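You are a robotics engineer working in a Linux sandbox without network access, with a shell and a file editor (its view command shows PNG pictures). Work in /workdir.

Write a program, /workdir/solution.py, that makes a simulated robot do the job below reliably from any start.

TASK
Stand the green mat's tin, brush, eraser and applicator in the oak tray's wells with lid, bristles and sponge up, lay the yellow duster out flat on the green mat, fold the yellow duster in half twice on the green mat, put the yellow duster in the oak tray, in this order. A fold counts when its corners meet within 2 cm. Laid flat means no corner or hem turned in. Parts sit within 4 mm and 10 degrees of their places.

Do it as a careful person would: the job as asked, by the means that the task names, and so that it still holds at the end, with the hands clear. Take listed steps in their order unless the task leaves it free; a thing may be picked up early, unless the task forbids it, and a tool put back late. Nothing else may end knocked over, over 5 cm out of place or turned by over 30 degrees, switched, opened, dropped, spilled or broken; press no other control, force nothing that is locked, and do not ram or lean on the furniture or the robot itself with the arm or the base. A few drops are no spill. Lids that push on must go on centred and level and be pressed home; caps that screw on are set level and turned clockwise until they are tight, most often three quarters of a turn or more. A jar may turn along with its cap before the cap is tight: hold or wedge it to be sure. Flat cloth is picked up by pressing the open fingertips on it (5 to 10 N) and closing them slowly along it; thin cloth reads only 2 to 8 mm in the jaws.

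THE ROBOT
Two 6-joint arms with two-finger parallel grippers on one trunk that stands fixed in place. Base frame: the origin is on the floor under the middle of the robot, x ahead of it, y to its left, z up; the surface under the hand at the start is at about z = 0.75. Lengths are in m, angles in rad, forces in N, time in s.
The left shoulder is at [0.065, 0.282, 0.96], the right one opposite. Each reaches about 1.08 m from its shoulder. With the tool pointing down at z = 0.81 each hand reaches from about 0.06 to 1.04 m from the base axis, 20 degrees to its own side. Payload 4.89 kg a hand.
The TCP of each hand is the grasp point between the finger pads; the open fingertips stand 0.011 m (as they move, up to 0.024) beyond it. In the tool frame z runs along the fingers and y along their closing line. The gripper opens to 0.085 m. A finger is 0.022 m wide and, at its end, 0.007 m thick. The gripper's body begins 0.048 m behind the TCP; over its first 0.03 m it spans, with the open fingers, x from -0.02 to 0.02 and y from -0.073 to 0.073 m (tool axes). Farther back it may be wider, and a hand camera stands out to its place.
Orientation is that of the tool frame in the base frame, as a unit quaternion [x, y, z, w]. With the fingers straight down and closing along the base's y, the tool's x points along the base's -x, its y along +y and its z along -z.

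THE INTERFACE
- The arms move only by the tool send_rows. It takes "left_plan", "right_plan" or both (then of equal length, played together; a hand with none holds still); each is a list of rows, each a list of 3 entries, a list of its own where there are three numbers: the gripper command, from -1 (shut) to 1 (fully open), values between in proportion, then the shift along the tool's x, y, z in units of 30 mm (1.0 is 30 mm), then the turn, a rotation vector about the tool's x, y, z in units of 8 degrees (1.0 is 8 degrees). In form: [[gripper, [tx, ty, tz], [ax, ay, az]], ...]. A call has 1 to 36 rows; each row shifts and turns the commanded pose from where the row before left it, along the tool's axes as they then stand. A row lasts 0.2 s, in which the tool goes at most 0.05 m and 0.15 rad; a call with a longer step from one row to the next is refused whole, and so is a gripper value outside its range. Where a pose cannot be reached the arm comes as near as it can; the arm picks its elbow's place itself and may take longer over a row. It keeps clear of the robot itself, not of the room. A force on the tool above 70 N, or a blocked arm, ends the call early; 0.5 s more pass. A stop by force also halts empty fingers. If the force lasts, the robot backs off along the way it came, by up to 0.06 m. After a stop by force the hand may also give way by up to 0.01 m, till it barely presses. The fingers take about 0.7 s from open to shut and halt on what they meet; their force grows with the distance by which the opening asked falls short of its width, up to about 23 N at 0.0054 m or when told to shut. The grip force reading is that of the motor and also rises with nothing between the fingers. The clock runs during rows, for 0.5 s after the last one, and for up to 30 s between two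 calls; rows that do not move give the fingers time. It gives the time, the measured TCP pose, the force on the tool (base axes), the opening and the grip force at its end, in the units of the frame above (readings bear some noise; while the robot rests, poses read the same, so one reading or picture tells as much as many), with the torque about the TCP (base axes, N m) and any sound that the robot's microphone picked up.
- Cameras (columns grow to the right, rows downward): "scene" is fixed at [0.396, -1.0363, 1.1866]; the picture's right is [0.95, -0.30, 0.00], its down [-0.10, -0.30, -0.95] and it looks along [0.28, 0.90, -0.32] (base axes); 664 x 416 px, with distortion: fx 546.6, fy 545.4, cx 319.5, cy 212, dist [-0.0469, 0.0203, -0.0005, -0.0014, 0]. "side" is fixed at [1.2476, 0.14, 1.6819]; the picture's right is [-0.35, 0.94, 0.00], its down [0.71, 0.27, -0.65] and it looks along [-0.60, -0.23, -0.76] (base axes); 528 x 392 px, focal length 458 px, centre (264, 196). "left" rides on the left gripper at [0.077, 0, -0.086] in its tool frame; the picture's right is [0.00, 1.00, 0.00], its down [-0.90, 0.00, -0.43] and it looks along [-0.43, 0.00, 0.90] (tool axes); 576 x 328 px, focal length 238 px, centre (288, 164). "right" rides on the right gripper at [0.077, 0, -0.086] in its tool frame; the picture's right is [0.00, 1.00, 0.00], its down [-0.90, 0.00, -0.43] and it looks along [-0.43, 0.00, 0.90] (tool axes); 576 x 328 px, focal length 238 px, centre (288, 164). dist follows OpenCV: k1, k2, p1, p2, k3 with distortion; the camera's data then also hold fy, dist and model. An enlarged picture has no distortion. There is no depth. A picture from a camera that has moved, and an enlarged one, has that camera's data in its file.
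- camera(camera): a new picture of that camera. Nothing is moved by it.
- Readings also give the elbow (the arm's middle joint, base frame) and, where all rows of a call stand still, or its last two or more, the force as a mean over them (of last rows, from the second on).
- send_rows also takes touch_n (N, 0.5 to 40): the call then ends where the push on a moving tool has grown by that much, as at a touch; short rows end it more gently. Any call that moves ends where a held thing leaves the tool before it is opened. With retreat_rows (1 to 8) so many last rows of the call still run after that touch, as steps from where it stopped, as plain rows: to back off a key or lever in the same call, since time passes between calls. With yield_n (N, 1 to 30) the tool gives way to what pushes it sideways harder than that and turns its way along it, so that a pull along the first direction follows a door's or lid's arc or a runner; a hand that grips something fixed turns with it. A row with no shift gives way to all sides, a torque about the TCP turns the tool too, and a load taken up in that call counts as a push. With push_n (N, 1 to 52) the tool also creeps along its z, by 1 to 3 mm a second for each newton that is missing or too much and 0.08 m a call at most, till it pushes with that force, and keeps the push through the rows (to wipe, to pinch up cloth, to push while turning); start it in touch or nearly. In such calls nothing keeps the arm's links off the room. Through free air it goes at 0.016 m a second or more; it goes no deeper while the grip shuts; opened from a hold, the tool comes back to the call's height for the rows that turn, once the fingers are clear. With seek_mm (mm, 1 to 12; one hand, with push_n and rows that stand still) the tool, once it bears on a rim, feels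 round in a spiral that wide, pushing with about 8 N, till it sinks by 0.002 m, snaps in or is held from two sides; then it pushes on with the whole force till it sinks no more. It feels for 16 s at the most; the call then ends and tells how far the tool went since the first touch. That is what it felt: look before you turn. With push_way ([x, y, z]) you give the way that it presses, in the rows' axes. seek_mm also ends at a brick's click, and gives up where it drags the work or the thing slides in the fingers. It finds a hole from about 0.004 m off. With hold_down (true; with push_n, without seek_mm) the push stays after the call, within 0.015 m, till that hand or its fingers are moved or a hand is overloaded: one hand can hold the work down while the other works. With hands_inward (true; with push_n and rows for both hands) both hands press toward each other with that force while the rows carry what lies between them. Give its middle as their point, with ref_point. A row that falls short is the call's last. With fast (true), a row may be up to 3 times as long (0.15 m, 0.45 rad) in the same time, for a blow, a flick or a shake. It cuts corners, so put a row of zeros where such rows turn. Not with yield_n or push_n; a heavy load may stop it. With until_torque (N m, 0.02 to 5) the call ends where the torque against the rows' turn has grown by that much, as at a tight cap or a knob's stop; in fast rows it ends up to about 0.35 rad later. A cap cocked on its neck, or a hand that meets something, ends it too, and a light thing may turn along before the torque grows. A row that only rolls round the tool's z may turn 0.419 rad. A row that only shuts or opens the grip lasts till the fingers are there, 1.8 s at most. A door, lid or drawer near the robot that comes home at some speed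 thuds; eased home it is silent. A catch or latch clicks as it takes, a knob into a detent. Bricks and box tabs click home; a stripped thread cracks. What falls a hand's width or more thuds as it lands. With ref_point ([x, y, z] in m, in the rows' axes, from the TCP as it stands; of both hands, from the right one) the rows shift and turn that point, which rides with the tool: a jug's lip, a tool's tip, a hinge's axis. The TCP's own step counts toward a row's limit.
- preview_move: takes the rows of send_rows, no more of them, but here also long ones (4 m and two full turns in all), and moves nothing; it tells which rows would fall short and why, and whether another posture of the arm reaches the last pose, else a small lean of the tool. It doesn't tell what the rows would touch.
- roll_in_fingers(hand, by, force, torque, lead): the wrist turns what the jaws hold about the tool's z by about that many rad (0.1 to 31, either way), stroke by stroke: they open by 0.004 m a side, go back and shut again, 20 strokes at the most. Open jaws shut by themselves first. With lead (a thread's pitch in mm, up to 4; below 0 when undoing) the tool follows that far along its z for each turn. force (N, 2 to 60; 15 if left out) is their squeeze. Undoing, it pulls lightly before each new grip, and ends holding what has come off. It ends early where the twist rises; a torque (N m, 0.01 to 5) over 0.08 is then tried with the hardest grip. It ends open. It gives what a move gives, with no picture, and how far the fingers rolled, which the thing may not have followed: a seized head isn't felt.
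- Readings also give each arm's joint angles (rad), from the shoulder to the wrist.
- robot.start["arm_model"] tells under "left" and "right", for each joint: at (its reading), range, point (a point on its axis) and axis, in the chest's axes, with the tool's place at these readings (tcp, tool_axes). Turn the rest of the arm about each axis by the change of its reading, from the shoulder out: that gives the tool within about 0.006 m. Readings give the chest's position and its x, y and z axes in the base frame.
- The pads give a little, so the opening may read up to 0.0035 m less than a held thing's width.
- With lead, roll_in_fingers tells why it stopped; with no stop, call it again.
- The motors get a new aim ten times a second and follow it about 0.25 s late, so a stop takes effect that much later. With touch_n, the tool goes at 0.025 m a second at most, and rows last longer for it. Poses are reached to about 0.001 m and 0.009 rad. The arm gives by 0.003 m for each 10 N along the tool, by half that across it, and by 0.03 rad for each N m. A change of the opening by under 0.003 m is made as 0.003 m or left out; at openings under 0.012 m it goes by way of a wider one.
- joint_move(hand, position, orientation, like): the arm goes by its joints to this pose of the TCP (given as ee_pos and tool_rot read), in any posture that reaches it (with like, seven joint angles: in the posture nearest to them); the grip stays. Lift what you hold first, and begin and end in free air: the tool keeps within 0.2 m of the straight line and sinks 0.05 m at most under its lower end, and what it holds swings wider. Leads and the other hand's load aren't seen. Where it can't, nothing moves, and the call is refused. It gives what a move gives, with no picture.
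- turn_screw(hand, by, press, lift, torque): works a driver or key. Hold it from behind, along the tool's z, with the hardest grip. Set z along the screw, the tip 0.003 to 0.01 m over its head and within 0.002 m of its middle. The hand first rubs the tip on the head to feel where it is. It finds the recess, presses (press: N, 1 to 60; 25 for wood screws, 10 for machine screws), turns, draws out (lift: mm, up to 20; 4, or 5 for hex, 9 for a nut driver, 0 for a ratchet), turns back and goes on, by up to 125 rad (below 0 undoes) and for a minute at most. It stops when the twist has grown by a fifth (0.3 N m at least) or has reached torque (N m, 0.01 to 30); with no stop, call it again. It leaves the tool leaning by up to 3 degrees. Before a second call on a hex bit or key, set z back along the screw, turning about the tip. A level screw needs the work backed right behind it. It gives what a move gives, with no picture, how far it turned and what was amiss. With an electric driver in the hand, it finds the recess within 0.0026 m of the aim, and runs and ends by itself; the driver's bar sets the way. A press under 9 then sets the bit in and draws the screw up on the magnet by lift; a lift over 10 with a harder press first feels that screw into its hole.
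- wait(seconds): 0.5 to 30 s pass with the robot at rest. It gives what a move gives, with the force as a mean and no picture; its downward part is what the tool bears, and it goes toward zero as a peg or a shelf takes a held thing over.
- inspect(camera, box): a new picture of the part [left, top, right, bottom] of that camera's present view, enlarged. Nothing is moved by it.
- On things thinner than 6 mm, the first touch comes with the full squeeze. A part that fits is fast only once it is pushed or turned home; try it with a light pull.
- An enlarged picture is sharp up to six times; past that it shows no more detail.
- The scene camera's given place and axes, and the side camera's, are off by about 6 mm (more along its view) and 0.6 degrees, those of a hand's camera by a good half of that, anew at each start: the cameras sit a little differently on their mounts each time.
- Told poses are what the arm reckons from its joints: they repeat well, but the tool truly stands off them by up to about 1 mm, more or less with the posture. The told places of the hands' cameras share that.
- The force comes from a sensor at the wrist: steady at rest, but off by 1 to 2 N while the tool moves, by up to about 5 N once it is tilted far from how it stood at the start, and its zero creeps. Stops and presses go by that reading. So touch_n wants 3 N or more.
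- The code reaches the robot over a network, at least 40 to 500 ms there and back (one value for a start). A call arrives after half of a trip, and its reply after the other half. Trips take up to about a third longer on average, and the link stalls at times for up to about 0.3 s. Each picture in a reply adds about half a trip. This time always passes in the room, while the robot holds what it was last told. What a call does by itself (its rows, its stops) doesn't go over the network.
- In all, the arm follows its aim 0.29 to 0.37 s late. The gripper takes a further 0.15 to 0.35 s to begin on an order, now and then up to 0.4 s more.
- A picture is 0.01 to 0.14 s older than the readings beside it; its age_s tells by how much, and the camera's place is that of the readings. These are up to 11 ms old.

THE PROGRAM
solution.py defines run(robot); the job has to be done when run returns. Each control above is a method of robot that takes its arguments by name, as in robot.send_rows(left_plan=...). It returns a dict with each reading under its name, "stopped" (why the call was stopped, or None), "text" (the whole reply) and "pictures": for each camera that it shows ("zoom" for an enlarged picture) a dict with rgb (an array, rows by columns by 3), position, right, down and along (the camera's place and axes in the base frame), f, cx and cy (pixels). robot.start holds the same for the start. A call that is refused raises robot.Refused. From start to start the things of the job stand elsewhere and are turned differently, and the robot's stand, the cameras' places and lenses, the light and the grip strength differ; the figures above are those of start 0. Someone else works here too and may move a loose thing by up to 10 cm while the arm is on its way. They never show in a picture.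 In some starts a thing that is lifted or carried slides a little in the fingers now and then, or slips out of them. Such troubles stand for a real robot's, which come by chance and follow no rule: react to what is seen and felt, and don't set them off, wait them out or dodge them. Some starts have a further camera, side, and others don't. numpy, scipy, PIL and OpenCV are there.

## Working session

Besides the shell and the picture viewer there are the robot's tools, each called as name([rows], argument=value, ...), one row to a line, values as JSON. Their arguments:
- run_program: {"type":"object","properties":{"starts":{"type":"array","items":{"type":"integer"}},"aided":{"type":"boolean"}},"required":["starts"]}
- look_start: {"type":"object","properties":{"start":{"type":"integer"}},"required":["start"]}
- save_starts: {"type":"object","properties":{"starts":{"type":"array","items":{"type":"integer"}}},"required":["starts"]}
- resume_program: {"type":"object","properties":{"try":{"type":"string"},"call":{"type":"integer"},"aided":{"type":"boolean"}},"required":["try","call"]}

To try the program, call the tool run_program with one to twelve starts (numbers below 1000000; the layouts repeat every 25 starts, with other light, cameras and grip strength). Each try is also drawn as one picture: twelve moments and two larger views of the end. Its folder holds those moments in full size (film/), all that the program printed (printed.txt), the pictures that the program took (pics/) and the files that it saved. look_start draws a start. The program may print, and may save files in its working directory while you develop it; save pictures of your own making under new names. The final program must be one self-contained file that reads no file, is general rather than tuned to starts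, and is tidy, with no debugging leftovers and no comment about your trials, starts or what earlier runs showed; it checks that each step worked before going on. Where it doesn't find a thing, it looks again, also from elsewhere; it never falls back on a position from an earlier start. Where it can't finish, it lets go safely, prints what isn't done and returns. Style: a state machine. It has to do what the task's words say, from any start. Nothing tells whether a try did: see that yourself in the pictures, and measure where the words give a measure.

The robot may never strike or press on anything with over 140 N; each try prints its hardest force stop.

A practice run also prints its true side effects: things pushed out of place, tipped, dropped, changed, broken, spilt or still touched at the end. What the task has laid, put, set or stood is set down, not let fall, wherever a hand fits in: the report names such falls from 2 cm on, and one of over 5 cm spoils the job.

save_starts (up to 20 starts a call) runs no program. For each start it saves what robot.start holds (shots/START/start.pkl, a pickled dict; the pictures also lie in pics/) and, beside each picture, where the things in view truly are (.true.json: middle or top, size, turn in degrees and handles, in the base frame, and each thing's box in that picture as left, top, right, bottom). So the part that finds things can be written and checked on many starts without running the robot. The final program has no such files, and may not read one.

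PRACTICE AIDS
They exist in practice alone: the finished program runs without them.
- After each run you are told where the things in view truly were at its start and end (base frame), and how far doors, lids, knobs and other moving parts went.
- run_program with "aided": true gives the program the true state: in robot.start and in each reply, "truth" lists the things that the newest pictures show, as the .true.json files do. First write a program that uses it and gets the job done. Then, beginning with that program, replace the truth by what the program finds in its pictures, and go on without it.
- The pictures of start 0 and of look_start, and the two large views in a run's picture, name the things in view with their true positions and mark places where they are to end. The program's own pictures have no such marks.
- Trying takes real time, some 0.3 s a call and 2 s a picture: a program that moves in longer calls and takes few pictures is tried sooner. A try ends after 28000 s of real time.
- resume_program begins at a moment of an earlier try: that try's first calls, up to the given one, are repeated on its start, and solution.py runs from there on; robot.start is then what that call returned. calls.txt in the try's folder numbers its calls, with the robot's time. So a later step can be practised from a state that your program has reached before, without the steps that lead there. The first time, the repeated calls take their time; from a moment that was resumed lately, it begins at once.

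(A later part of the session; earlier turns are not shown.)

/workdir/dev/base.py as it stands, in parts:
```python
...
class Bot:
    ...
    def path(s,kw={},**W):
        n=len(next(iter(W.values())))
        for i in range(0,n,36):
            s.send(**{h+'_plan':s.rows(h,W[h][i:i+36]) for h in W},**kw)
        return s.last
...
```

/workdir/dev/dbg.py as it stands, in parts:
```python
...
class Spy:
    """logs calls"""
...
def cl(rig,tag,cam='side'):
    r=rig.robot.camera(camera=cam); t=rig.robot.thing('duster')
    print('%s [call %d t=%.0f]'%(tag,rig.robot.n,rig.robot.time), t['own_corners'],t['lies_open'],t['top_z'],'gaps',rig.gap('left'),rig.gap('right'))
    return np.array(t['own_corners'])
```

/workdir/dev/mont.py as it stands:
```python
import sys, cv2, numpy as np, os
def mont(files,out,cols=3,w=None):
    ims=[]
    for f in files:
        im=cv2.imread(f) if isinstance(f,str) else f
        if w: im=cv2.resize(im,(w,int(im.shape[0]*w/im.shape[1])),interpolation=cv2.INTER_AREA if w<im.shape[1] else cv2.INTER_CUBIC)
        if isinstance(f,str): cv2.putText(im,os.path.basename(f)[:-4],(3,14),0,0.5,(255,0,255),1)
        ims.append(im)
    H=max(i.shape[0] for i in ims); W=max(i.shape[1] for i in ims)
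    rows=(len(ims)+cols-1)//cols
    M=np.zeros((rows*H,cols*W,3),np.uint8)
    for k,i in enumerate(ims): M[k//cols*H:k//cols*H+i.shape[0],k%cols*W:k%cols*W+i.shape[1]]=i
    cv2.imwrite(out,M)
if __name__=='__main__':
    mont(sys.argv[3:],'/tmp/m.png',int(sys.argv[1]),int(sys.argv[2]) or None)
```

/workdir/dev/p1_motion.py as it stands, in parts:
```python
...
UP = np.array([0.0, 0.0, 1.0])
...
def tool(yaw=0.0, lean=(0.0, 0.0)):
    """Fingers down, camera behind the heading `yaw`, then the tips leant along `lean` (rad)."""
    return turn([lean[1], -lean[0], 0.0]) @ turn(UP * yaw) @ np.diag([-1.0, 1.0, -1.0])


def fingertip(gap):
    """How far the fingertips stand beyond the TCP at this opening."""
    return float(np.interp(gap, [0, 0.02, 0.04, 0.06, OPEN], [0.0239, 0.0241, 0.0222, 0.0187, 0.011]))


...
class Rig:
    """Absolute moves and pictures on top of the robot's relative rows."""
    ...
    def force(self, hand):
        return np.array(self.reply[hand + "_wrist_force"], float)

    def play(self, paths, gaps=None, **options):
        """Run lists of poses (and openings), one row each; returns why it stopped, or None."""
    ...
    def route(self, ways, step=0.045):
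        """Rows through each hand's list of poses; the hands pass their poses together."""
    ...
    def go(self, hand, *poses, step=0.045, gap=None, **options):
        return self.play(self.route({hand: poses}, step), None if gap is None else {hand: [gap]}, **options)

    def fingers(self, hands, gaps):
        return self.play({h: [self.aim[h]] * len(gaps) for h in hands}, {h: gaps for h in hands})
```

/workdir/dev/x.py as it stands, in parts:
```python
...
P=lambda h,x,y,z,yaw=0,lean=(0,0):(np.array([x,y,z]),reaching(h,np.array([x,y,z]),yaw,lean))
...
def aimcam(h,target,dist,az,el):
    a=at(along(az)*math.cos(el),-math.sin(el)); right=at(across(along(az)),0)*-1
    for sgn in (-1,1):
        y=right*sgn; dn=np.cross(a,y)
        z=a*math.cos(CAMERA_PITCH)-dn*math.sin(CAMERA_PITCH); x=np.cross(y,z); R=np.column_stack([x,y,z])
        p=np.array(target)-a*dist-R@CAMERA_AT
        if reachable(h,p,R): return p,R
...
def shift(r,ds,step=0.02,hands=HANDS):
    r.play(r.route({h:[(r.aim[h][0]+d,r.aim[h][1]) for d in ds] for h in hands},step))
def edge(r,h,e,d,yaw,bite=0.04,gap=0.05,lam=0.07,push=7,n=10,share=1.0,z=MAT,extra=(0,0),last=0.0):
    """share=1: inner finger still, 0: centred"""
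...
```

```bash
cd /workdir; cat dev/p1_motion.py; echo ------; cat dev/x.py; echo -----; cat dev/dbg.py; echo -----; cat dev/cam.py; echo ----; cat solution.py
```

```text
import math

import cv2
import numpy as np
from scipy import ndimage, optimize
from scipy.spatial.transform import Rotation

# ---------------------------------------------------------------- geometry

HANDS = ("left", "right")
OTHER = {"left": "right", "right": "left"}
SIDE = {"left": 1.0, "right": -1.0}
SHOULDER = {h: np.array([0.06, 0.42 * SIDE[h], 0.96]) for h in HANDS}
WRIST_OFFSET, WRIST_LINK, TOOL_LENGTH = 0.134, 0.100, 0.242
MAX_SPAN = 0.800            # shoulder to wrist, a little short of a straight elbow
MAX_ROLL = 2.95             # of the last joint
OPEN = 0.085
UP = np.array([0.0, 0.0, 1.0])
CAMERA_AT = np.array([0.077, 0.0, -0.086])
CAMERA_PITCH = 0.445        # between a hand camera's view and the fingers


def unit(v):
    v = np.asarray(v, float)
    return v / max(np.linalg.norm(v), 1e-12)


def heading(v):
    return math.atan2(v[1], v[0])


def along(angle):
    return np.array([math.cos(angle), math.sin(angle)])


def across(v):
    return np.array([-v[1], v[0]])


def at(xy, z):
    return np.array([xy[0], xy[1], z])


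def wrap(angle, period=2 * math.pi):
    return (angle + period / 2) % period - period / 2


def apart(a, b):
    return float(np.linalg.norm(np.asarray(a) - np.asarray(b)))


def turn(rotvec):
    return Rotation.from_rotvec(rotvec).as_matrix()


def tool(yaw=0.0, lean=(0.0, 0.0)):
    """Fingers down, camera behind the heading `yaw`, then the tips leant along `lean` (rad)."""
    return turn([lean[1], -lean[0], 0.0]) @ turn(UP * yaw) @ np.diag([-1.0, 1.0, -1.0])


def fingertip(gap):
    """How far the fingertips stand beyond the TCP at this opening."""
    return float(np.interp(gap, [0, 0.02, 0.04, 0.06, OPEN], [0.0239, 0.0241, 0.0222, 0.0187, 0.011]))


def posture(hand, p, rot):
    """Shoulder-to-wrist span, last joint's angle and distance from the wrist's singularity."""
    w = p - TOOL_LENGTH * rot[:, 2] - SHOULDER[hand]
    swing = heading(w) + SIDE[hand] * math.asin(min(1.0, WRIST_OFFSET / math.hypot(w[0], w[1])))
    ahead, normal = at(along(swing), 0), at(across(along(swing)), 0)
    link = np.cross(rot[:, 2], normal)
    freedom = np.linalg.norm(link)
    elbow_side = w - WRIST_LINK * link / freedom
    roll = math.atan2(link @ rot[:, 1], -link @ rot[:, 0])
    return math.hypot(elbow_side @ ahead, elbow_side[2]), roll, freedom


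def reachable(hand, p, rot):
    span, roll, freedom = posture(hand, p, rot)
    return 0.2 < span <= MAX_SPAN and abs(roll) <= MAX_ROLL and freedom > 0.3


def outward(hand, p):
    return unit((np.asarray(p)[:2] - SHOULDER[hand][:2]))


def reaching(hand, p, yaw, lean=(0.0, 0.0)):
    """The tool's axes for `yaw` and `lean`, leant outward as far as it takes to reach p."""
    for extra in np.arange(0.0, 1.5, 0.02):
        rot = tool(yaw, np.asarray(lean) + extra * outward(hand, p))
        if posture(hand, p, rot)[0] <= MAX_SPAN:
            break
    return rot


def segment(hand, start, goal, step, rows=None):
    """Poses on the straight way between two poses, rolling the way that the last joint allows."""
    (p, rot), (q, end) = start, goal
    axis = np.cross(rot[:, 2], end[:, 2])
    swing = unit(axis) * math.atan2(np.linalg.norm(axis), rot[:, 2] @ end[:, 2])
    rest = (turn(swing) @ rot).T @ end
    twist = math.atan2(rest[1, 0], rest[0, 0])
    rolled = posture(hand, q, end)[1] - posture(hand, p, rot)[1]
    twist += 2 * math.pi * round((rolled - twist) / (2 * math.pi))
    angle = math.hypot(np.linalg.norm(swing), twist)
    n = rows or max(1, math.ceil(apart(p, q) / step), math.ceil(angle / 0.14))
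    return [(p + (q - p) * k / n, turn(swing * k / n) @ rot @ turn(UP * twist * k / n))
            for k in range(1, n + 1)]


# ---------------------------------------------------------------- the robot

class Setback(Exception):
    """A step did not turn out as planned."""


class Rig:
    """Absolute moves and pictures on top of the robot's relative rows."""

    def __init__(self, robot):
        self.robot = robot
        self.reply = robot.start
        self.aim = {h: self.pose(h) for h in HANDS}
        self.asked = {h: min(OPEN, self.gap(h)) for h in HANDS}

    def pose(self, hand):
        return (np.array(self.reply[hand + "_ee_pos"], float),
                Rotation.from_quat(self.reply[hand + "_tool_rot"]).as_matrix())

    def gap(self, hand):
        return float(self.reply[hand + "_finger_gap"])

    def force(self, hand):
        return np.array(self.reply[hand + "_wrist_force"], float)

    def play(self, paths, gaps=None, **options):
        """Run lists of poses (and openings), one row each; returns why it stopped, or None."""
        count = max(len(path) for path in paths.values())
        for first in range(0, count, 36):
            plans = {}
            for hand, path in paths.items():
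                plans[hand + "_plan"] = plan = []
                for k in range(first, min(first + 36, count)):
                    (p, rot), (q, end) = self.aim[hand], path[min(k, len(path) - 1)]
                    if gaps and hand in gaps:
                        self.asked[hand] = gaps[hand][min(k, len(gaps[hand]) - 1)]
                    plan.append([float(np.clip(2 * self.asked[hand] / OPEN - 1, -1, 1)),
                                 (rot.T @ (q - p) / 0.03).tolist(),
                                 (Rotation.from_matrix(rot.T @ end).as_rotvec() / math.radians(8)).tolist()])
                    self.aim[hand] = (q, end)
            self.reply = self.robot.send_rows(**plans, **options)
            stopped = self.reply["stopped"]
            for hand in paths:
                if stopped or options or apart(self.aim[hand][0], self.pose(hand)[0]) > 0.006:
                    self.aim[hand] = self.pose(hand)
            if stopped:
                return stopped
        return None

    def route(self, ways, step=0.045):
        """Rows through each hand's list of poses; the hands pass their poses together."""
        paths = {hand: [] for hand in ways}
        for k in range(max(len(poses) for poses in ways.values())):
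            legs = {hand: (paths[hand][-1] if paths[hand] else self.aim[hand], poses[min(k, len(poses) - 1)])
                    for hand, poses in ways.items()}
            rows = max(len(segment(hand, *leg, step)) for hand, leg in legs.items())
            for hand, leg in legs.items():
                paths[hand] += segment(hand, *leg, step, rows)
        return paths

    def go(self, hand, *poses, step=0.045, gap=None, **options):
        return self.play(self.route({hand: poses}, step), None if gap is None else {hand: [gap]}, **options)

    def fingers(self, hands, gaps):
        return self.play({h: [self.aim[h]] * len(gaps) for h in hands}, {h: gaps for h in hands})
------
import sys, os, time
from p1_motion import *
from dbg import *
MAT=0.759
P=lambda h,x,y,z,yaw=0,lean=(0,0):(np.array([x,y,z]),reaching(h,np.array([x,y,z]),yaw,lean))
def near_yaw(h,g,yaw):
    a=heading(outward(h,g)); return a+wrap(yaw-a,math.pi)
def pinch(r,grips,gap=0.035,push=7,n=4,z=MAT):
    """grips: hand->(xy,yaw)"""
    r.play(r.route({h:[P(h,*g,0.83,y)] for h,(g,y) in grips.items()}),{h:[gap] for h in grips})
    r.play(r.route({h:[P(h,*g,z+fingertip(gap)+0.001,y)] for h,(g,y) in grips.items()},0.015))
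    for h in grips:
        gaps=[gap]*2+list(np.linspace(gap,0,n+1)[1:])
        r.play({h:[r.aim[h]]*len(gaps)},{h:gaps},push_n=push); print('pinch',h,r.force(h),r.pose(h)[0],r.gap(h))
def arch(h,a,b,yaw,peak,z0,z1,n=20,lean=(0,0)):
    out=[]
    for k in range(1,n+1):
        t=k/n; s=(1-math.cos(math.pi*t))/2*0.5+t*0.5
        xy=a+(b-a)*s; z=z0+(z1-z0)*s+peak*math.sin(math.pi*s)**0.9
        out.append(P(h,*xy,z,yaw,np.array(lean)*s))
    return out
def park(r,look=(0.62,-0.33,1.08)):
    r.play(r.route({h:[(r.aim[h][0]*[1,1,0]+[0,0,max(0.86,r.aim[h][0][2])],r.aim[h][1])] for h in HANDS}))
    r.play(r.route({'left':[P('left',0.5,0.1,1.0)],'right':[P('right',*look)]}),{h:[OPEN] for h in HANDS})
def pinch2(r,grips,gap=0.04,bite=0.028,push=7,n=3,z=MAT,side=0.012):
    """grips: hand->(point on hem, inward dir). inner finger pad face at `bite` inside hem; stays still."""
    Y={}; S={}
    for h,(e,d) in grips.items():
        Y[h]=near_yaw(h,e,heading(d)-math.pi/2); S[h]=e+d*bite
    r.play(r.route({h:[P(h,*(S[h]-grips[h][1]*gap/2),0.82,Y[h])] for h in grips}),{h:[gap] for h in grips})
    r.play(r.route({h:[P(h,*(S[h]-grips[h][1]*gap/2),z+fingertip(gap)+0.001,Y[h])] for h in grips},0.015))
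    for h in grips:
        r.play({h:[r.aim[h]]*2},push_n=push)
        gaps=list(np.linspace(gap,0,n+1)[1:])+[0]*3
        p,R=r.aim[h]
        r.play({h:[(p+at(grips[h][1],0)*(gap-g)/2,R) for g in gaps]},{h:gaps},push_n=push); print('pinch',h,r.force(h),r.pose(h)[0],S[h],r.gap(h))
    return S,Y
def sides(C): print('   sides',[round(apart(C[i],C[i-1]),3) for i in range(4)],'diag %.3f %.3f'%(apart(C[0],C[2]),apart(C[1],C[3])))
def aimcam(h,target,dist,az,el):
    a=at(along(az)*math.cos(el),-math.sin(el)); right=at(across(along(az)),0)*-1
    for sgn in (-1,1):
        y=right*sgn; dn=np.cross(a,y)
        z=a*math.cos(CAMERA_PITCH)-dn*math.sin(CAMERA_PITCH); x=np.cross(y,z); R=np.column_stack([x,y,z])
        p=np.array(target)-a*dist-R@CAMERA_AT
        if reachable(h,p,R): return p,R
def pinchb(r,grips,gap=0.036,push=7,n=3,z=MAT):
    """both hands at once; grips: hand->(xy,yaw)"""
    r.play(r.route({h:[P(h,*g,0.82,y)] for h,(g,y) in grips.items()}),{h:[gap] for h in grips})
    r.play(r.route({h:[P(h,*g,z+fingertip(gap)+0.001,y)] for h,(g,y) in grips.items()},0.015))
    gaps=[gap]*3+list(np.linspace(gap,0,n+1)[1:])
    r.play({h:[r.aim[h]]*len(gaps) for h in grips},{h:gaps for h in grips},push_n=push)
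    for h in grips: print('pinch',h,r.force(h),r.pose(h)[0],r.gap(h))
def pair(c,z,th,half,yaws,lean=0,spread=(0,0)):
    u=along(th); v=across(u)
    return {h:P(h,*(np.array(c)+SIDE[h]*v*half),z,th+yaws[h],u*lean-SIDE[h]*v*spread[i]) for i,h in enumerate(HANDS)}
def run2(r,ps,step): r.play(r.route({h:[p[h] for p in ps] for h in HANDS},step))
def pinchl(r,grips,gap=0.04,push=7,n=3,z=MAT):
    """grips: hand->(xy,R)"""
    T={h:(at(g,z+0.011*abs(R[2,0])+0.002)-R[:,2]*fingertip(gap),R) for h,(g,R) in grips.items()}
    r.play(r.route({h:[(p+[0,0,0.04],R)] for h,(p,R) in T.items()}),{h:[gap] for h in grips})
    r.play(r.route({h:[T[h]] for h in T},0.015))
    gaps=[gap]*3+list(np.linspace(gap,0,n+1)[1:])
    r.play({h:[r.aim[h]]*len(gaps) for h in grips},{h:gaps for h in grips},push_n=push)
    for h in grips: print('pinch',h,r.force(h),r.pose(h)[0],T[h][0].round(4),r.gap(h))
def shift(r,ds,step=0.02,hands=HANDS):
    r.play(r.route({h:[(r.aim[h][0]+d,r.aim[h][1]) for d in ds] for h in hands},step))
def edge(r,h,e,d,yaw,bite=0.04,gap=0.05,lam=0.07,push=7,n=10,share=1.0,z=MAT,extra=(0,0),last=0.0):
    """share=1: inner finger still, 0: centred"""
    e=np.array(e,float); d=unit(d); R=tool(yaw,d*lam+np.array(extra))
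    c=e+d*(bite-gap/2)
    p=at(c,z+(gap/2+0.007)*math.sin(lam)+0.011*abs(R[2,0])+0.003)-R[:,2]*fingertip(gap)
    r.go(h,(p+[0,0,0.04],R),gap=gap); r.go(h,(p,R),step=0.015)
    r.play({h:[r.aim[h]]*3},push_n=push); print('   torque',r.reply[h+'_torque'],r.force(h),r.pose(h)[0][2])
    gaps=list(np.linspace(gap,last,n+1)[1:])+[last]*3
    p,R=r.aim[h]
    r.play({h:[(p+at(d,0)*share*(gap-g)/2+UP*(fingertip(g)-fingertip(gap)-(gap-g)/2*math.sin(lam)),R) for g in gaps]},{h:gaps},push_n=push); g1=r.gap(h); print('   ',r.force(h))
    p,R=r.aim[h]
    r.play({h:[(p+UP*0.004,R)]*3},{h:[0]})
    print('edge',h,r.pose(h)[0],g1,r.gap(h))
def zoom(r,h): r.robot.inspect(camera=h,box=[188,120,388,280])
-----
import json, time, numpy as np, cv2, os
class Spy:
    """logs calls"""
    def __init__(s,robot):
        s._r=robot; s.start=robot.start; s.Refused=robot.Refused; s.n=0; s.f=open('log.txt','w'); s.truth={}; s.t0=time.time(); s._note(robot.start); s.time=robot.start.get('time',0)
    def _note(s,r):
        for t in r.get('truth',[]) or []:
            if 'centre' in t: s.truth[t['name']]=t
        s.time=r.get('time',getattr(s,'time',0))
    def __getattr__(s,name):
        fn=getattr(s._r,name)
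        def call(**kw):
            s.n+=1; t=time.time()
            r=fn(**kw); s._note(r)
            short={k:(len(v) if k.endswith('_plan') else v) for k,v in kw.items()}
            keys=[k for k in r if k not in('text','truth','pictures') and not any(x in k for x in('elbow','chest','allow','torque','tool_rot','angles'))]
            s.f.write(f'{s.n} {name} {short} real={time.time()-t:.1f} '+' '.join(f'{k}={r[k]}' for k in keys)+'\n'); s.f.flush()
            return r
        return call
    def thing(s,name):
        return next(t for n,t in s.truth.items() if name in n)
def cl(rig,tag,cam='side'):
    r=rig.robot.camera(camera=cam); t=rig.robot.thing('duster')
    print('%s [call %d t=%.0f]'%(tag,rig.robot.n,rig.robot.time), t['own_corners'],t['lies_open'],t['top_z'],'gaps',rig.gap('left'),rig.gap('right'))
    return np.array(t['own_corners'])
-----
import numpy as np, json, cv2
def project(c,P):
    P=np.atleast_2d(np.array(P,float))-np.array(c['position'])
    z=P@np.array(c['along']); x=P@np.array(c['right'])/z; y=P@np.array(c['down'])/z
    if 'dist' in c and c['dist'] is not None:
        k1,k2,p1,p2,k3=c['dist']; r=x*x+y*y; g=1+k1*r+k2*r*r+k3*r**3
        x,y=x*g+2*p1*x*y+p2*(r+2*x*x), y*g+p1*(r+2*y*y)+2*p2*x*y
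    return np.stack([c['cx']+c['f']*x,c['cy']+c.get('fy',c['f'])*y],1)
def load(f):
    c=json.load(open(f[:-4]+'.json')); c['rgb']=cv2.imread(f)[:,:,::-1].copy()
    for k in('position','right','down','along'): c[k]=np.array(c[k])
    return c
def ortho(c,x0,x1,y0,y1,z,res):
    xs=np.arange(x0,x1,res); ys=np.arange(y0,y1,res)
    X,Y=np.meshgrid(xs,ys,indexing='ij')
    uv=project(c,np.stack([X.ravel(),Y.ravel(),np.full(X.size,z)],1)).astype(np.float32)-0.5
    return cv2.remap(c['rgb'],uv[:,0].reshape(X.shape),uv[:,1].reshape(X.shape),cv2.INTER_CUBIC)
----
import sys
sys.path.insert(0,'/workdir/dev')
from x import *
def run(robot):
    robot=Spy(robot); r=Rig(robot)
    r.play(r.route({'left':[P('left',0.50,0.2,1.0)],'right':[P('right',0.66,-0.3,0.86,0)]}))
    for y,push,lean,x in [(-0.297,20,0,0.670),(-0.38,12,-0.35,0.663),(-0.22,30,0,0.670)]:
        C0=cl(r,'before','right')
        pinchl(r,{'right':((x,y),tool(0,(lean,0)))},gap=0.044,push=push); C=cl(r,'pinched','right'); print((C-C0)[:,1].round(4))
        p,R=r.aim['right']; r.play({'right':[(p+UP*(0.001+push*0.0003),R)]*3})
        shift(r,[[0,0,0.03]],0.01,['right']); cl(r,'up','right'); robot.inspect(camera='side',box=[130,180,230,260])
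        shift(r,[[0,0,-0.028]],0.01,['right']); r.fingers(['right'],[0.044]); shift(r,[[0,0,0.05]],0.02,['right'])
```

```bash
cd /workdir
cat > solution.py <<'E'
import sys
sys.path.insert(0,'/workdir/dev')
from x import *
def run(robot):
    robot=Spy(robot); r=Rig(robot)
    r.play(r.route({'left':[P('left',0.50,0.25,1.0)],'right':[P('right',0.60,-0.3,0.95,0)]}))
    C=cl(r,'before','side')
    yl=np.sort(C[:,1])[2:].max(); yr=np.sort(C[:,1])[:2].mean()
    h='right'; x=0.612
    edge(r,h,(x,yl),(0,-1),0,bite=0.04,gap=0.05,lam=0.06,push=3.5,n=6); cl(r,'pinched')
    p,R=r.aim[h]; y0=p[1]; y1=yr+0.022
    def pose(y,z,lean):
        R=tool(0,(0,lean)); return (np.array([x,y,z])-R[:,2]*0.024,R)
    ym=(y0+y1)/2; rad=(y0-y1)/2
    way=[pose(ym+rad*math.cos(a),0.766+0.85*rad*math.sin(a),-0.06+0.76*a/math.pi) for a in np.linspace(0,math.pi,13)[1:]]
    r.go(h,*way[:6],step=0.03); cl(r,'top'); robot.camera(camera='scene')
    r.go(h,*way[6:10],step=0.03); cl(r,'late'); robot.camera(camera='scene')
    r.go(h,*way[10:11],pose(y1,0.774,0.7),step=0.02); cl(r,'down'); robot.camera(camera='scene')
    r.fingers([h],[0.02]); cl(r,'open')
    shift(r,[[0,-0.04,0.015],[0,-0.05,0.08]],0.02,[h]); cl(r,'out')
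    r.go(h,P(h,0.66,-0.36,0.90)); cl(r,'end','right')
E
```

```text
(no output)
```

resume_program(try="026_start0", call=121, aided=true)

```text
start 0: the program ran to its end; ended at 232 s after 23 calls; force stops 0; side effects: none; picture: runs/029_start0/film.png
truly, at the start (base frame, m): red dubbin tin middle [0.521, 0.118, 0.773], turned 77.0 degrees; goat-hair buffing brush middle [0.54, 0.037, 0.779], turned -4.0 degrees; sponge-tipped applicator middle [0.542, -0.092, 0.794], turned -90.0 degrees; suede eraser middle [0.527, -0.018, 0.781], turned 10.0 degrees; yellow duster middle [0.605, 0.263, 0.768], its own corners [[0.503, 0.282, 0.759], [0.525, 0.203, 0.759], [0.692, 0.275, 0.751], [0.612, 0.379, 0.751]], 28% lying open; green mat top [0.7, -0.31, 0.759], turned 180.0 degrees; oak tray top [0.808, 0.025, 0.765], turned 180.0 degrees; green mat middle [0.7, -0.19, 0.754], turned -90.0 degrees; steel applicator holder middle [0.542, -0.092, 0.766], turned -90.0 degrees; canvas white lid middle [0.8, 0.31, 0.764], turned -105.0 degrees; canvas white tin middle [0.8, 0.31, 0.758], turned -105.0 degrees; oak valet tray middle [0.762, 0.025, 0.774], turned -90.0 degrees; black polish lid middle [0.81, 0.21, 0.764], turned -80.0 degrees; black polish dauber middle [0.812, 0.43, 0.764], turned 10.0 degrees; black polish tin middle [0.81, 0.21, 0.758], turned -80.0 degrees; white-bristled dauber middle [0.813, 0.49, 0.764], turned 5.0 degrees
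truly, at the end (base frame, m): red dubbin tin middle [0.521, 0.118, 0.773], turned 77.0 degrees; goat-hair buffing brush middle [0.54, 0.037, 0.779], turned -4.0 degrees; sponge-tipped applicator middle [0.542, -0.092, 0.794], turned -90.0 degrees; suede eraser middle [0.527, -0.018, 0.781], turned 10.0 degrees; yellow duster middle [0.609, -0.39, 0.763], its own corners [[0.672, -0.445, 0.76], [0.674, -0.477, 0.76], [0.668, -0.472, 0.77], [0.671, -0.444, 0.76]], 27% lying open; green mat top [0.7, -0.31, 0.759], turned 180.0 degrees; oak tray top [0.808, 0.025, 0.765], turned 180.0 degrees; green mat middle [0.7, -0.19, 0.754], turned -90.0 degrees; steel applicator holder middle [0.542, -0.092, 0.766], turned -90.0 degrees; black-bristled shoe brush middle [0.781, -0.631, 0.768], turned -108.0 degrees; beige rag middle [0.642, -0.669, 0.767], its own corners [[0.653, -0.675, 0.753], [0.725, -0.716, 0.753], [0.574, -0.772, 0.757], [0.57, -0.629, 0.753]], 38% lying open; canvas white lid middle [0.8, 0.31, 0.764], turned -105.0 degrees; black polish lid middle [0.81, 0.21, 0.764], turned -80.0 degrees; canvas white tin middle [0.8, 0.31, 0.758], turned -105.0 degrees; black polish tin middle [0.81, 0.21, 0.758], turned -80.0 degrees; oak valet tray middle [0.762, 0.025, 0.774], turned -90.0 degrees
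before [call 2 t=211] [[0.672, -0.444, 0.764], [0.676, -0.153, 0.77], [0.68, -0.149, 0.76], [0.671, -0.443, 0.763]] 0.5 0.77 gaps 0.0852 0.0852
   torque [0.11, 0.06, 0.04] [ 0.  -0.9  2.8] 0.7817
    [0.5 2.1 3.8]
edge right [ 0.6109 -0.1891  0.7874] 0.0032 0.0028
pinched [call 8 t=219] [[0.672, -0.444, 0.764], [0.661, -0.167, 0.789], [0.65, -0.167, 0.778], [0.671, -0.443, 0.763]] 0.46 0.794 gaps 0.0852 0.0028
top [call 10 t=222] [[0.672, -0.445, 0.763], [0.653, -0.278, 0.884], [0.638, -0.284, 0.872], [0.671, -0.443, 0.762]] 0.29 0.884 gaps 0.0852 0.0028
late [call 13 t=224] [[0.672, -0.445, 0.763], [0.653, -0.385, 0.842], [0.638, -0.387, 0.828], [0.671, -0.443, 0.762]] 0.23 0.842 gaps 0.0852 0.0028
down [call 16 t=226] [[0.672, -0.445, 0.764], [0.661, -0.413, 0.803], [0.644, -0.409, 0.793], [0.671, -0.443, 0.763]] 0.23 0.81 gaps 0.0852 0.0028
open [call 19 t=227] [[0.672, -0.445, 0.762], [0.669, -0.464, 0.793], [0.649, -0.445, 0.799], [0.671, -0.444, 0.761]] 0.23 0.8 gaps 0.0852 0.02
out [call 21 t=230] [[0.672, -0.445, 0.76], [0.674, -0.477, 0.76], [0.668, -0.472, 0.77], [0.671, -0.444, 0.76]] 0.27 0.777 gaps 0.0852 0.02
end [call 23 t=232] [[0.672, -0.445, 0.76], [0.674, -0.477, 0.76], [0.668, -0.472, 0.77], [0.671, -0.444, 0.76]] 0.27 0.777 gaps 0.0852 0.02
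```

```bash
cd /workdir; ls runs/029_start0/pics/*.png; python3 dev/mont.py 3 520 $(ls runs/029_start0/pics/*.png | tail -11 | grep -v 000_)
```

```text
runs/029_start0/pics/156_zoom.png
runs/029_start0/pics/158_side.png
runs/029_start0/pics/164_side.png
runs/029_start0/pics/167_side.png
runs/029_start0/pics/168_scene.png
runs/029_start0/pics/170_side.png
runs/029_start0/pics/171_scene.png
runs/029_start0/pics/173_side.png
runs/029_start0/pics/174_scene.png
runs/029_start0/pics/176_side.png
runs/029_start0/pics/178_side.png
runs/029_start0/pics/180_right.png
```

View /tmp/m.png

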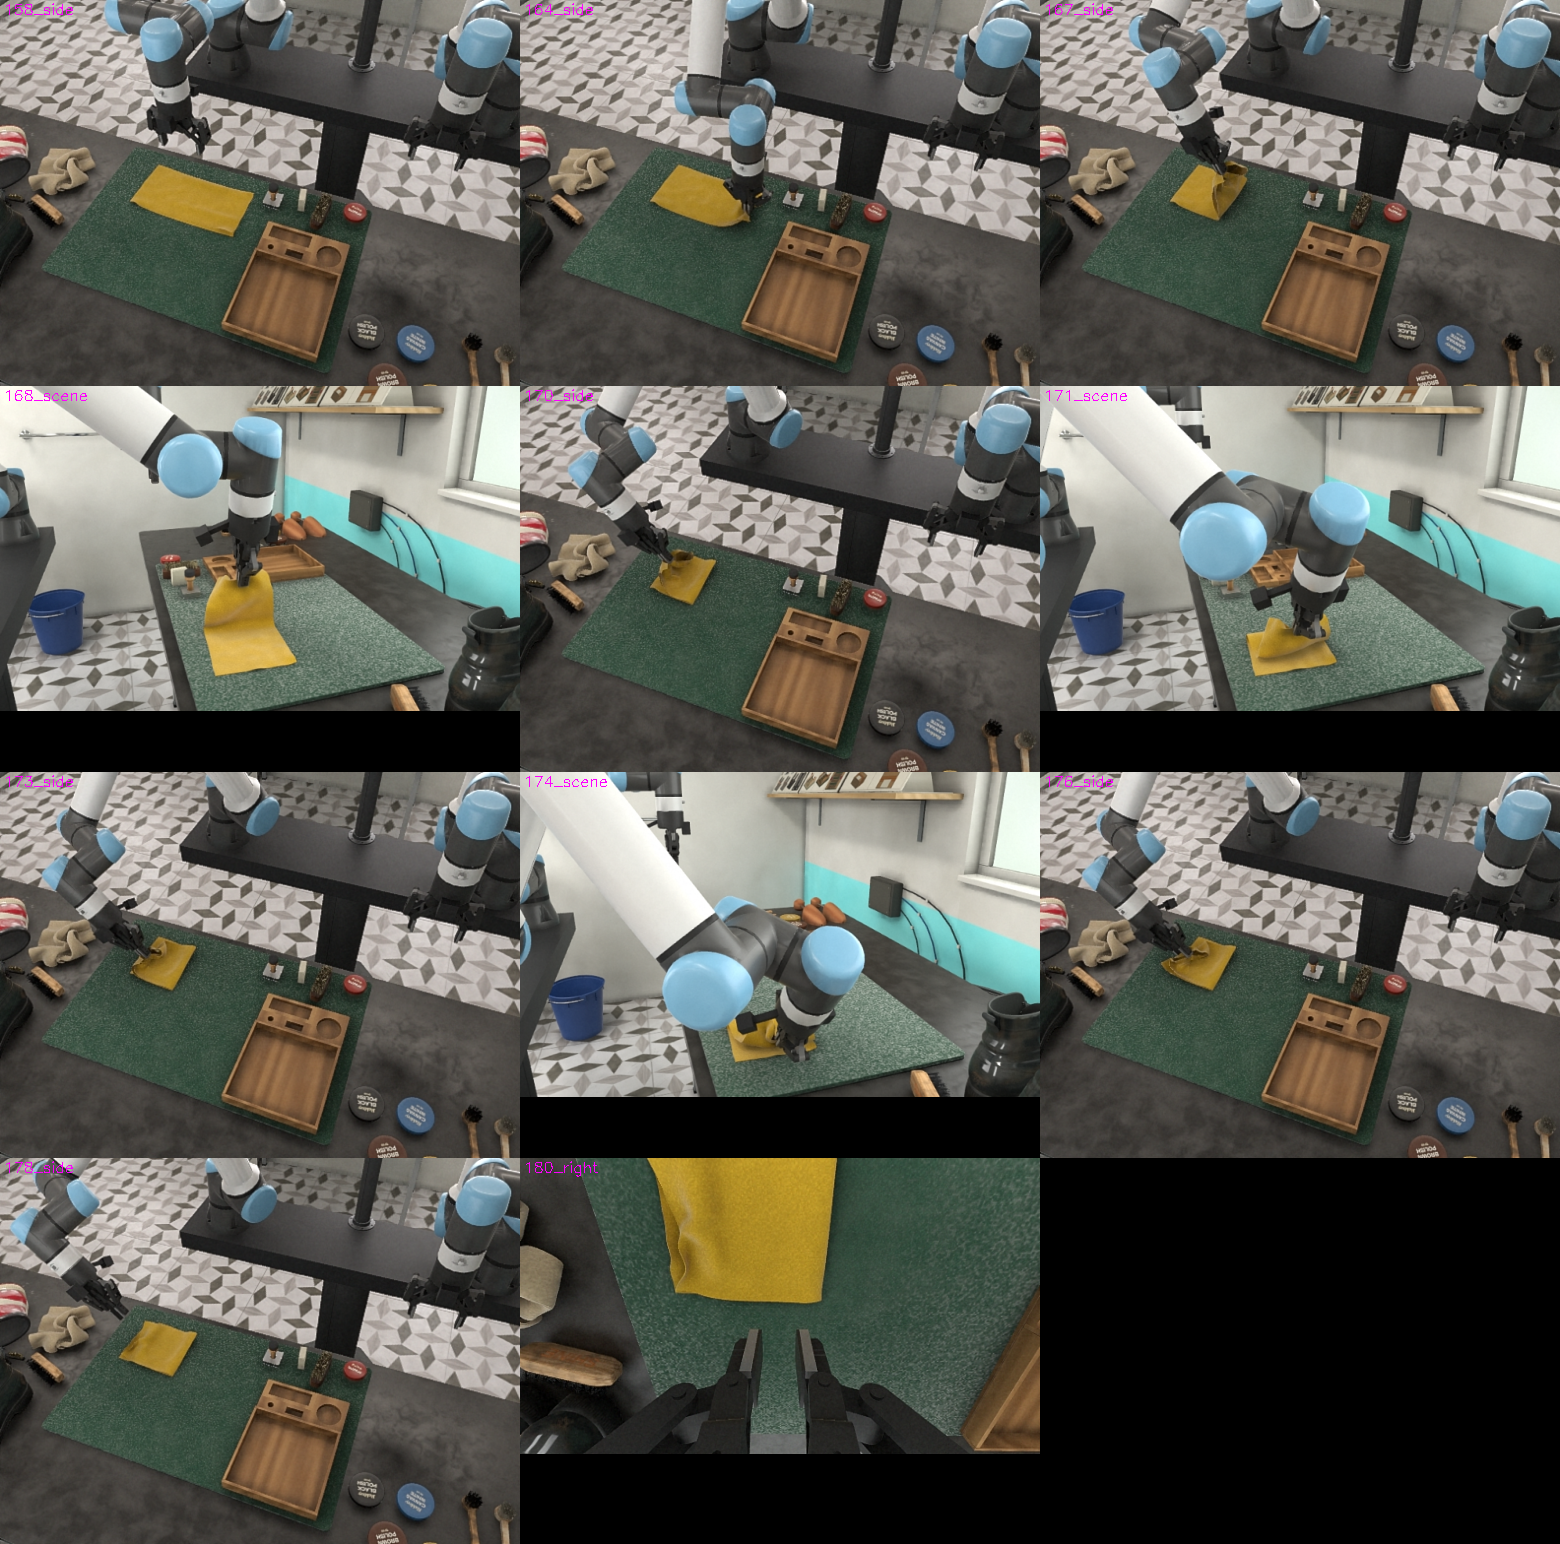

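```bash
cd /workdir
cat > solution.py <<'E'
import sys
sys.path.insert(0,'/workdir/dev')
from x import *
def run(robot):
    robot=Spy(robot); r=Rig(robot)
    r.play(r.route({'left':[P('left',0.50,0.25,1.0)],'right':[P('right',0.60,-0.3,0.95,0)]}))
    C=cl(r,'before','side')
    yl=np.sort(C[:,1])[2:].max(); yr=np.sort(C[:,1])[:2].mean()
    h='right'; x=0.612
    edge(r,h,(x,yl),(0,-1),0,bite=0.04,gap=0.05,lam=0.06,push=3.5,n=6)
    p,R=r.aim[h]; y0=p[1]; y1=yr+0.052
    def pose(y,z,lean):
        R=tool(0,(0,lean)); return (np.array([x,y,z])-R[:,2]*0.024,R)
    ym=(y0+y1)/2; rad=(y0-y1)/2
    way=[pose(ym+rad*math.cos(a),0.766+0.95*rad*math.sin(a),-0.06+0.76*a/math.pi) for a in np.linspace(0,math.pi,13)[1:]]
    r.go(h,*way[:11],pose(y1,0.774,0.7),step=0.03)
    r.fingers([h],[0.02])
    shift(r,[[0,-0.04,0.015],[0,-0.05,0.08]],0.02,[h])
    r.go(h,P(h,0.66,-0.36,0.90)); C=cl(r,'end','right')
    yc=C[:,1].mean()+0.072
    edge(r,h,(0.533,yc),(1,0),math.pi/2,bite=0.04,gap=0.05,lam=0.14,push=3.5,n=6); cl(r,'pinched')
    def pose(x,y,z,lean):
        R=tool(math.pi/2,(lean,0)); return (np.array([x,y,z])-R[:,2]*0.024,R)
    r.go(h,pose(0.59,yc,0.82,0.1),pose(0.64,yc,0.94,0.1),step=0.03); cl(r,'up'); robot.camera(camera='scene')
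    r.go(h,pose(0.88,0.025,0.95,0.3),step=0.03); cl(r,'over');  robot.camera(camera='scene')
    r.go(h,pose(0.88,0.025,0.89,0.3),pose(0.85,0.025,0.86,0.3),step=0.02); cl(r,'touch')
    r.go(h,pose(0.78,0.025,0.785,0.3),pose(0.765,0.025,0.773,0.3),step=0.02); cl(r,'down')
    r.fingers([h],[0.03])
    shift(r,[[-0.015,0,0.05],[-0.015,0,0.12]],0.02,[h])
    r.go(h,P(h,0.80,0.0,0.92,0.5)); C=cl(r,'end','right')
E
```

```text
(no output)
```

resume_program(try="026_start0", call=121, aided=true)

```text
start 0: the program ran to its end; ended at 256 s after 32 calls; force stops 0; side effects: none; picture: runs/030_start0/film.png
truly, at the start (base frame, m): red dubbin tin middle [0.521, 0.118, 0.773], turned 77.0 degrees; goat-hair buffing brush middle [0.54, 0.037, 0.779], turned -4.0 degrees; sponge-tipped applicator middle [0.542, -0.092, 0.794], turned -90.0 degrees; suede eraser middle [0.527, -0.018, 0.781], turned 10.0 degrees; yellow duster middle [0.605, 0.263, 0.768], its own corners [[0.503, 0.282, 0.759], [0.525, 0.203, 0.759], [0.692, 0.275, 0.751], [0.612, 0.379, 0.751]], 28% lying open; green mat top [0.7, -0.31, 0.759], turned 180.0 degrees; oak tray top [0.808, 0.025, 0.765], turned 180.0 degrees; green mat middle [0.7, -0.19, 0.754], turned -90.0 degrees; steel applicator holder middle [0.542, -0.092, 0.766], turned -90.0 degrees; canvas white lid middle [0.8, 0.31, 0.764], turned -105.0 degrees; canvas white tin middle [0.8, 0.31, 0.758], turned -105.0 degrees; oak valet tray middle [0.762, 0.025, 0.774], turned -90.0 degrees; black polish lid middle [0.81, 0.21, 0.764], turned -80.0 degrees; black polish dauber middle [0.812, 0.43, 0.764], turned 10.0 degrees; black polish tin middle [0.81, 0.21, 0.758], turned -80.0 degrees; white-bristled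 dauber middle [0.813, 0.49, 0.764], turned 5.0 degrees
truly, at the end (base frame, m): red dubbin tin middle [0.521, 0.118, 0.773], turned 77.0 degrees; goat-hair buffing brush middle [0.54, 0.037, 0.779], turned -4.0 degrees; sponge-tipped applicator middle [0.542, -0.092, 0.794], turned -90.0 degrees; suede eraser middle [0.527, -0.018, 0.781], turned 10.0 degrees; yellow duster middle [0.825, 0.038, 0.776], its own corners [[0.864, 0.0, 0.767], [0.842, -0.005, 0.769], [0.879, -0.044, 0.77], [0.86, 0.004, 0.766]], 22% lying open; green mat top [0.7, -0.31, 0.759], turned 180.0 degrees; oak tray top [0.808, 0.025, 0.765], turned 180.0 degrees; oak valet tray middle [0.762, 0.025, 0.774], turned -90.0 degrees; black polish lid middle [0.81, 0.21, 0.764], turned -80.0 degrees; black polish tin middle [0.81, 0.21, 0.758], turned -80.0 degrees; green mat middle [0.7, -0.19, 0.754], turned -90.0 degrees; steel applicator holder middle [0.542, -0.092, 0.766], turned -90.0 degrees; brown polish lid middle [0.9, 0.27, 0.764], turned -60.0 degrees; brown polish tin middle [0.9, 0.27, 0.758], turned -60.0 degrees; canvas white lid middle [0.8, 0.31, 0.764], turned -105.0 degrees; canvas white tin middle [0.8, 0.31, 0.758], turned -105.0 degrees
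before [call 2 t=211] [[0.672, -0.444, 0.764], [0.676, -0.153, 0.77], [0.68, -0.149, 0.76], [0.671, -0.443, 0.763]] 0.5 0.77 gaps 0.0852 0.0852
   torque [0.08, 0.06, 0.03] [ 0.2 -0.7  2.9] 0.7816
    [0.6 1.7 3.4]
edge right [ 0.6109 -0.1889  0.7873] 0.0028 0.0028
end [call 12 t=228] [[0.672, -0.445, 0.764], [0.654, -0.433, 0.763], [0.659, -0.415, 0.794], [0.671, -0.443, 0.763]] 0.26 0.794 gaps 0.0852 0.0196
   torque [0.05, 0.09, 0.02] [0.5 0.  2.1] 0.7836
    [0.5 0.1 1.4]
edge right [ 0.5693 -0.3624  0.7882] 0.002 0.002
pinched [call 18 t=239] [[0.682, -0.447, 0.76], [0.664, -0.435, 0.763], [0.674, -0.418, 0.794], [0.677, -0.445, 0.76]] 0.25 0.794 gaps 0.0852 0.002
up [call 20 t=242] [[0.672, -0.404, 0.76], [0.602, -0.398, 0.806], [0.644, -0.413, 0.822], [0.666, -0.401, 0.76]] 0.11 0.955 gaps 0.0852 0.002
over [call 23 t=246] [[0.865, -0.001, 0.766], [0.85, -0.012, 0.809], [0.881, -0.023, 0.83], [0.86, 0.004, 0.766]] 0.13 0.965 gaps 0.0852 0.002
touch [call 26 t=248] [[0.865, 0.001, 0.766], [0.856, 0.008, 0.781], [0.906, -0.033, 0.794], [0.86, 0.005, 0.766]] 0.19 0.875 gaps 0.0852 0.002
down [call 28 t=250] [[0.864, 0.001, 0.766], [0.842, -0.002, 0.77], [0.875, -0.041, 0.768], [0.86, 0.005, 0.766]] 0.21 0.808 gaps 0.0852 0.002
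end [call 32 t=256] [[0.864, 0.0, 0.767], [0.842, -0.005, 0.769], [0.879, -0.044, 0.77], [0.86, 0.004, 0.766]] 0.22 0.804 gaps 0.0852 0.03
```

```bash
cd /workdir; python3 dev/mont.py 3 520 $(ls runs/030_start0/pics/*.png | tail -9)
```

```text
(no output)
```

View /tmp/m.png

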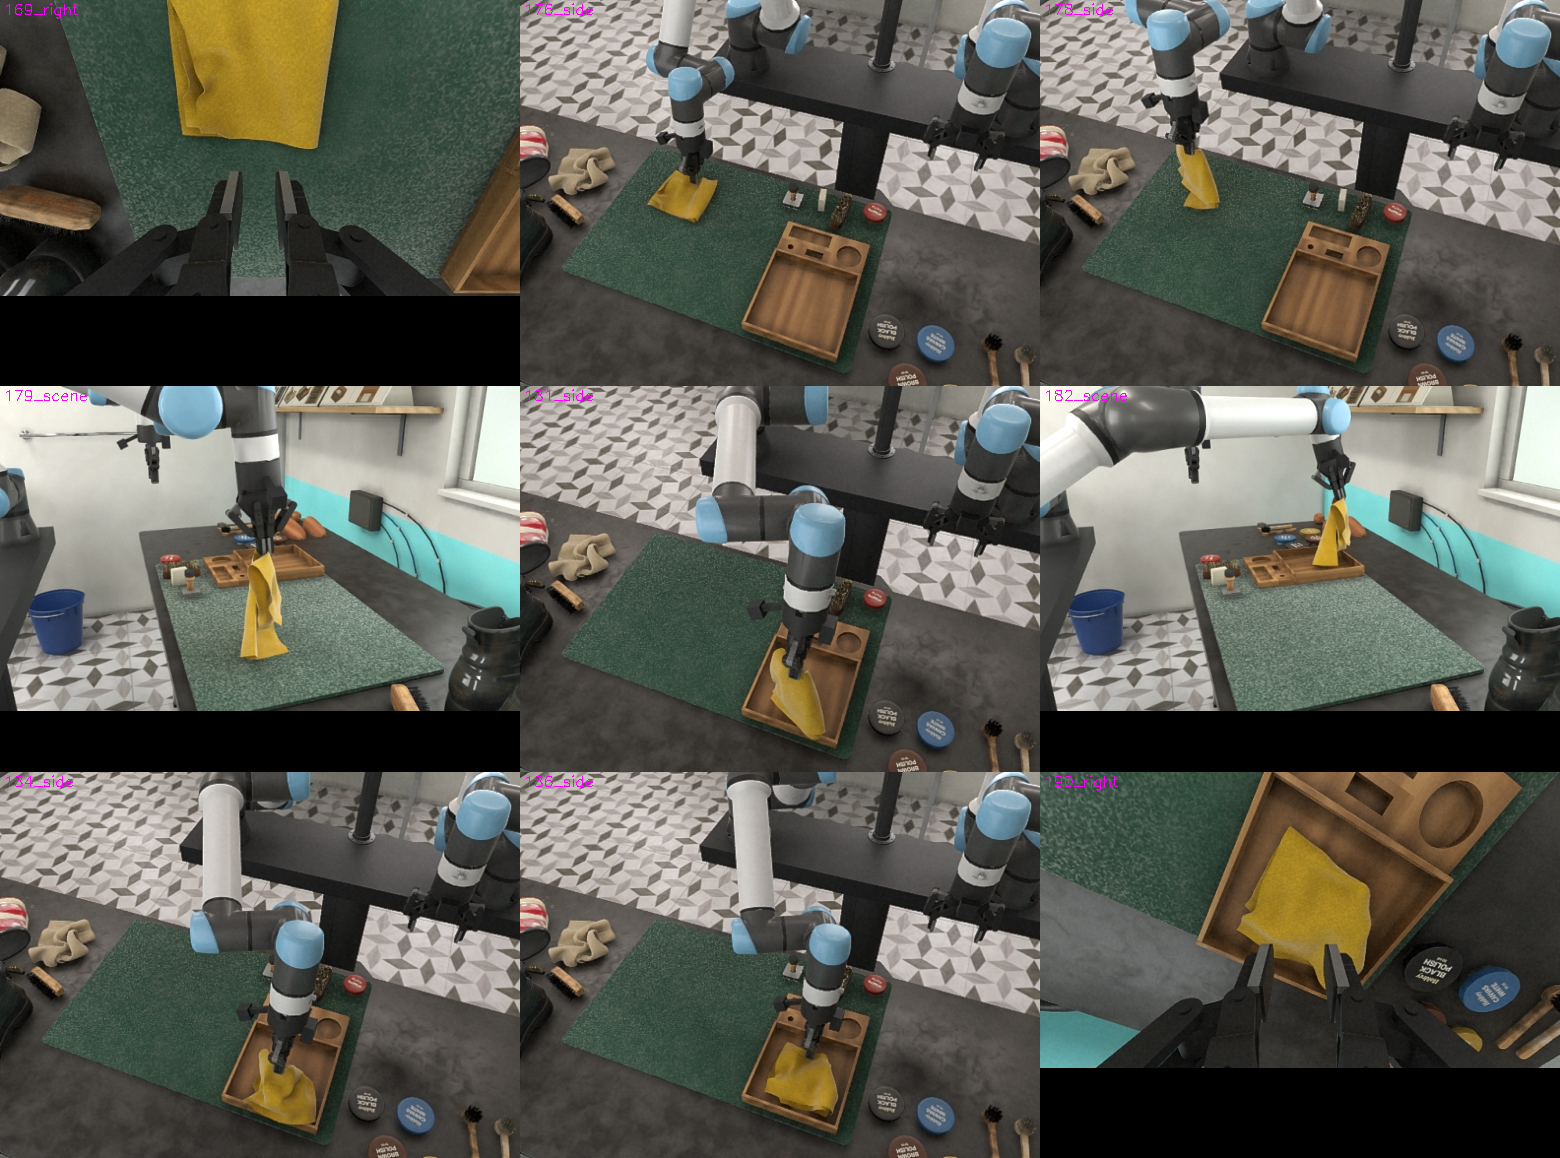

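```bash
cd /workdir
cat > solution.py <<'E'
import sys
sys.path.insert(0,'/workdir/dev')
from x import *
def run(robot):
    robot=Spy(robot); r=Rig(robot); h='right'
    V=aimcam(h,(0.62,-0.40,0.77),0.20,math.pi,0.6)
    def view(tag):
        r.go(h,(r.aim[h][0]*[1,1,0]+[0,0,0.87],r.aim[h][1]),P(h,0.60,-0.41,0.86,0,(0.1,0))); cl(r,tag,'right')
    cl(r,'start','right'); robot.wait(seconds=15); cl(r,'waited','right')
    view('v')
    r.go(h,P(h,0.612,-0.385,0.83),gap=0.0)
    r.go(h,P(h,0.612,-0.385,0.799),P(h,0.612,-0.428,0.793),step=0.01); print(r.force(h))
    r.play({h:[r.aim[h]]*10},push_n=4); print(r.force(h),r.pose(h)[0]); cl(r,'pressed')
    view('after')
    r.go(h,P(h,0.657,-0.385,0.83),gap=0.0)
    r.go(h,P(h,0.657,-0.385,0.799),P(h,0.657,-0.428,0.793),step=0.01); print(r.force(h))
    r.play({h:[r.aim[h]]*10},push_n=4); print(r.force(h),r.pose(h)[0]); cl(r,'pressed')
    view('after2')
    # stiffness of stack and balance
    for lam in (0.0,0.06,0.08,0.10,0.12,0.14):
        R=tool(0,(0,-lam)); p=np.array([0.605,-0.30-0.015,0.759+0.006])-R[:,2]*fingertip(0.05)
        r.go(h,(p+UP*0.02,R),gap=0.05); t0=np.array(r.reply[h+'_torque']); f0=r.force(h)
        r.go(h,(p,R),step=0.01)
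        for push in (3,7,14):
            r.play({h:[r.aim[h]]*5},push_n=push); print(lam,push,(r.force(h)-f0).round(1),(np.array(r.reply[h+'_torque'])-t0).round(2),'tip z %.4f'%(r.pose(h)[0]+r.pose(h)[1][:,2]*fingertip(0.05))[2])
        r.go(h,(p+UP*0.02,R))
    view('after3')
E
```

```text
(no output)
```

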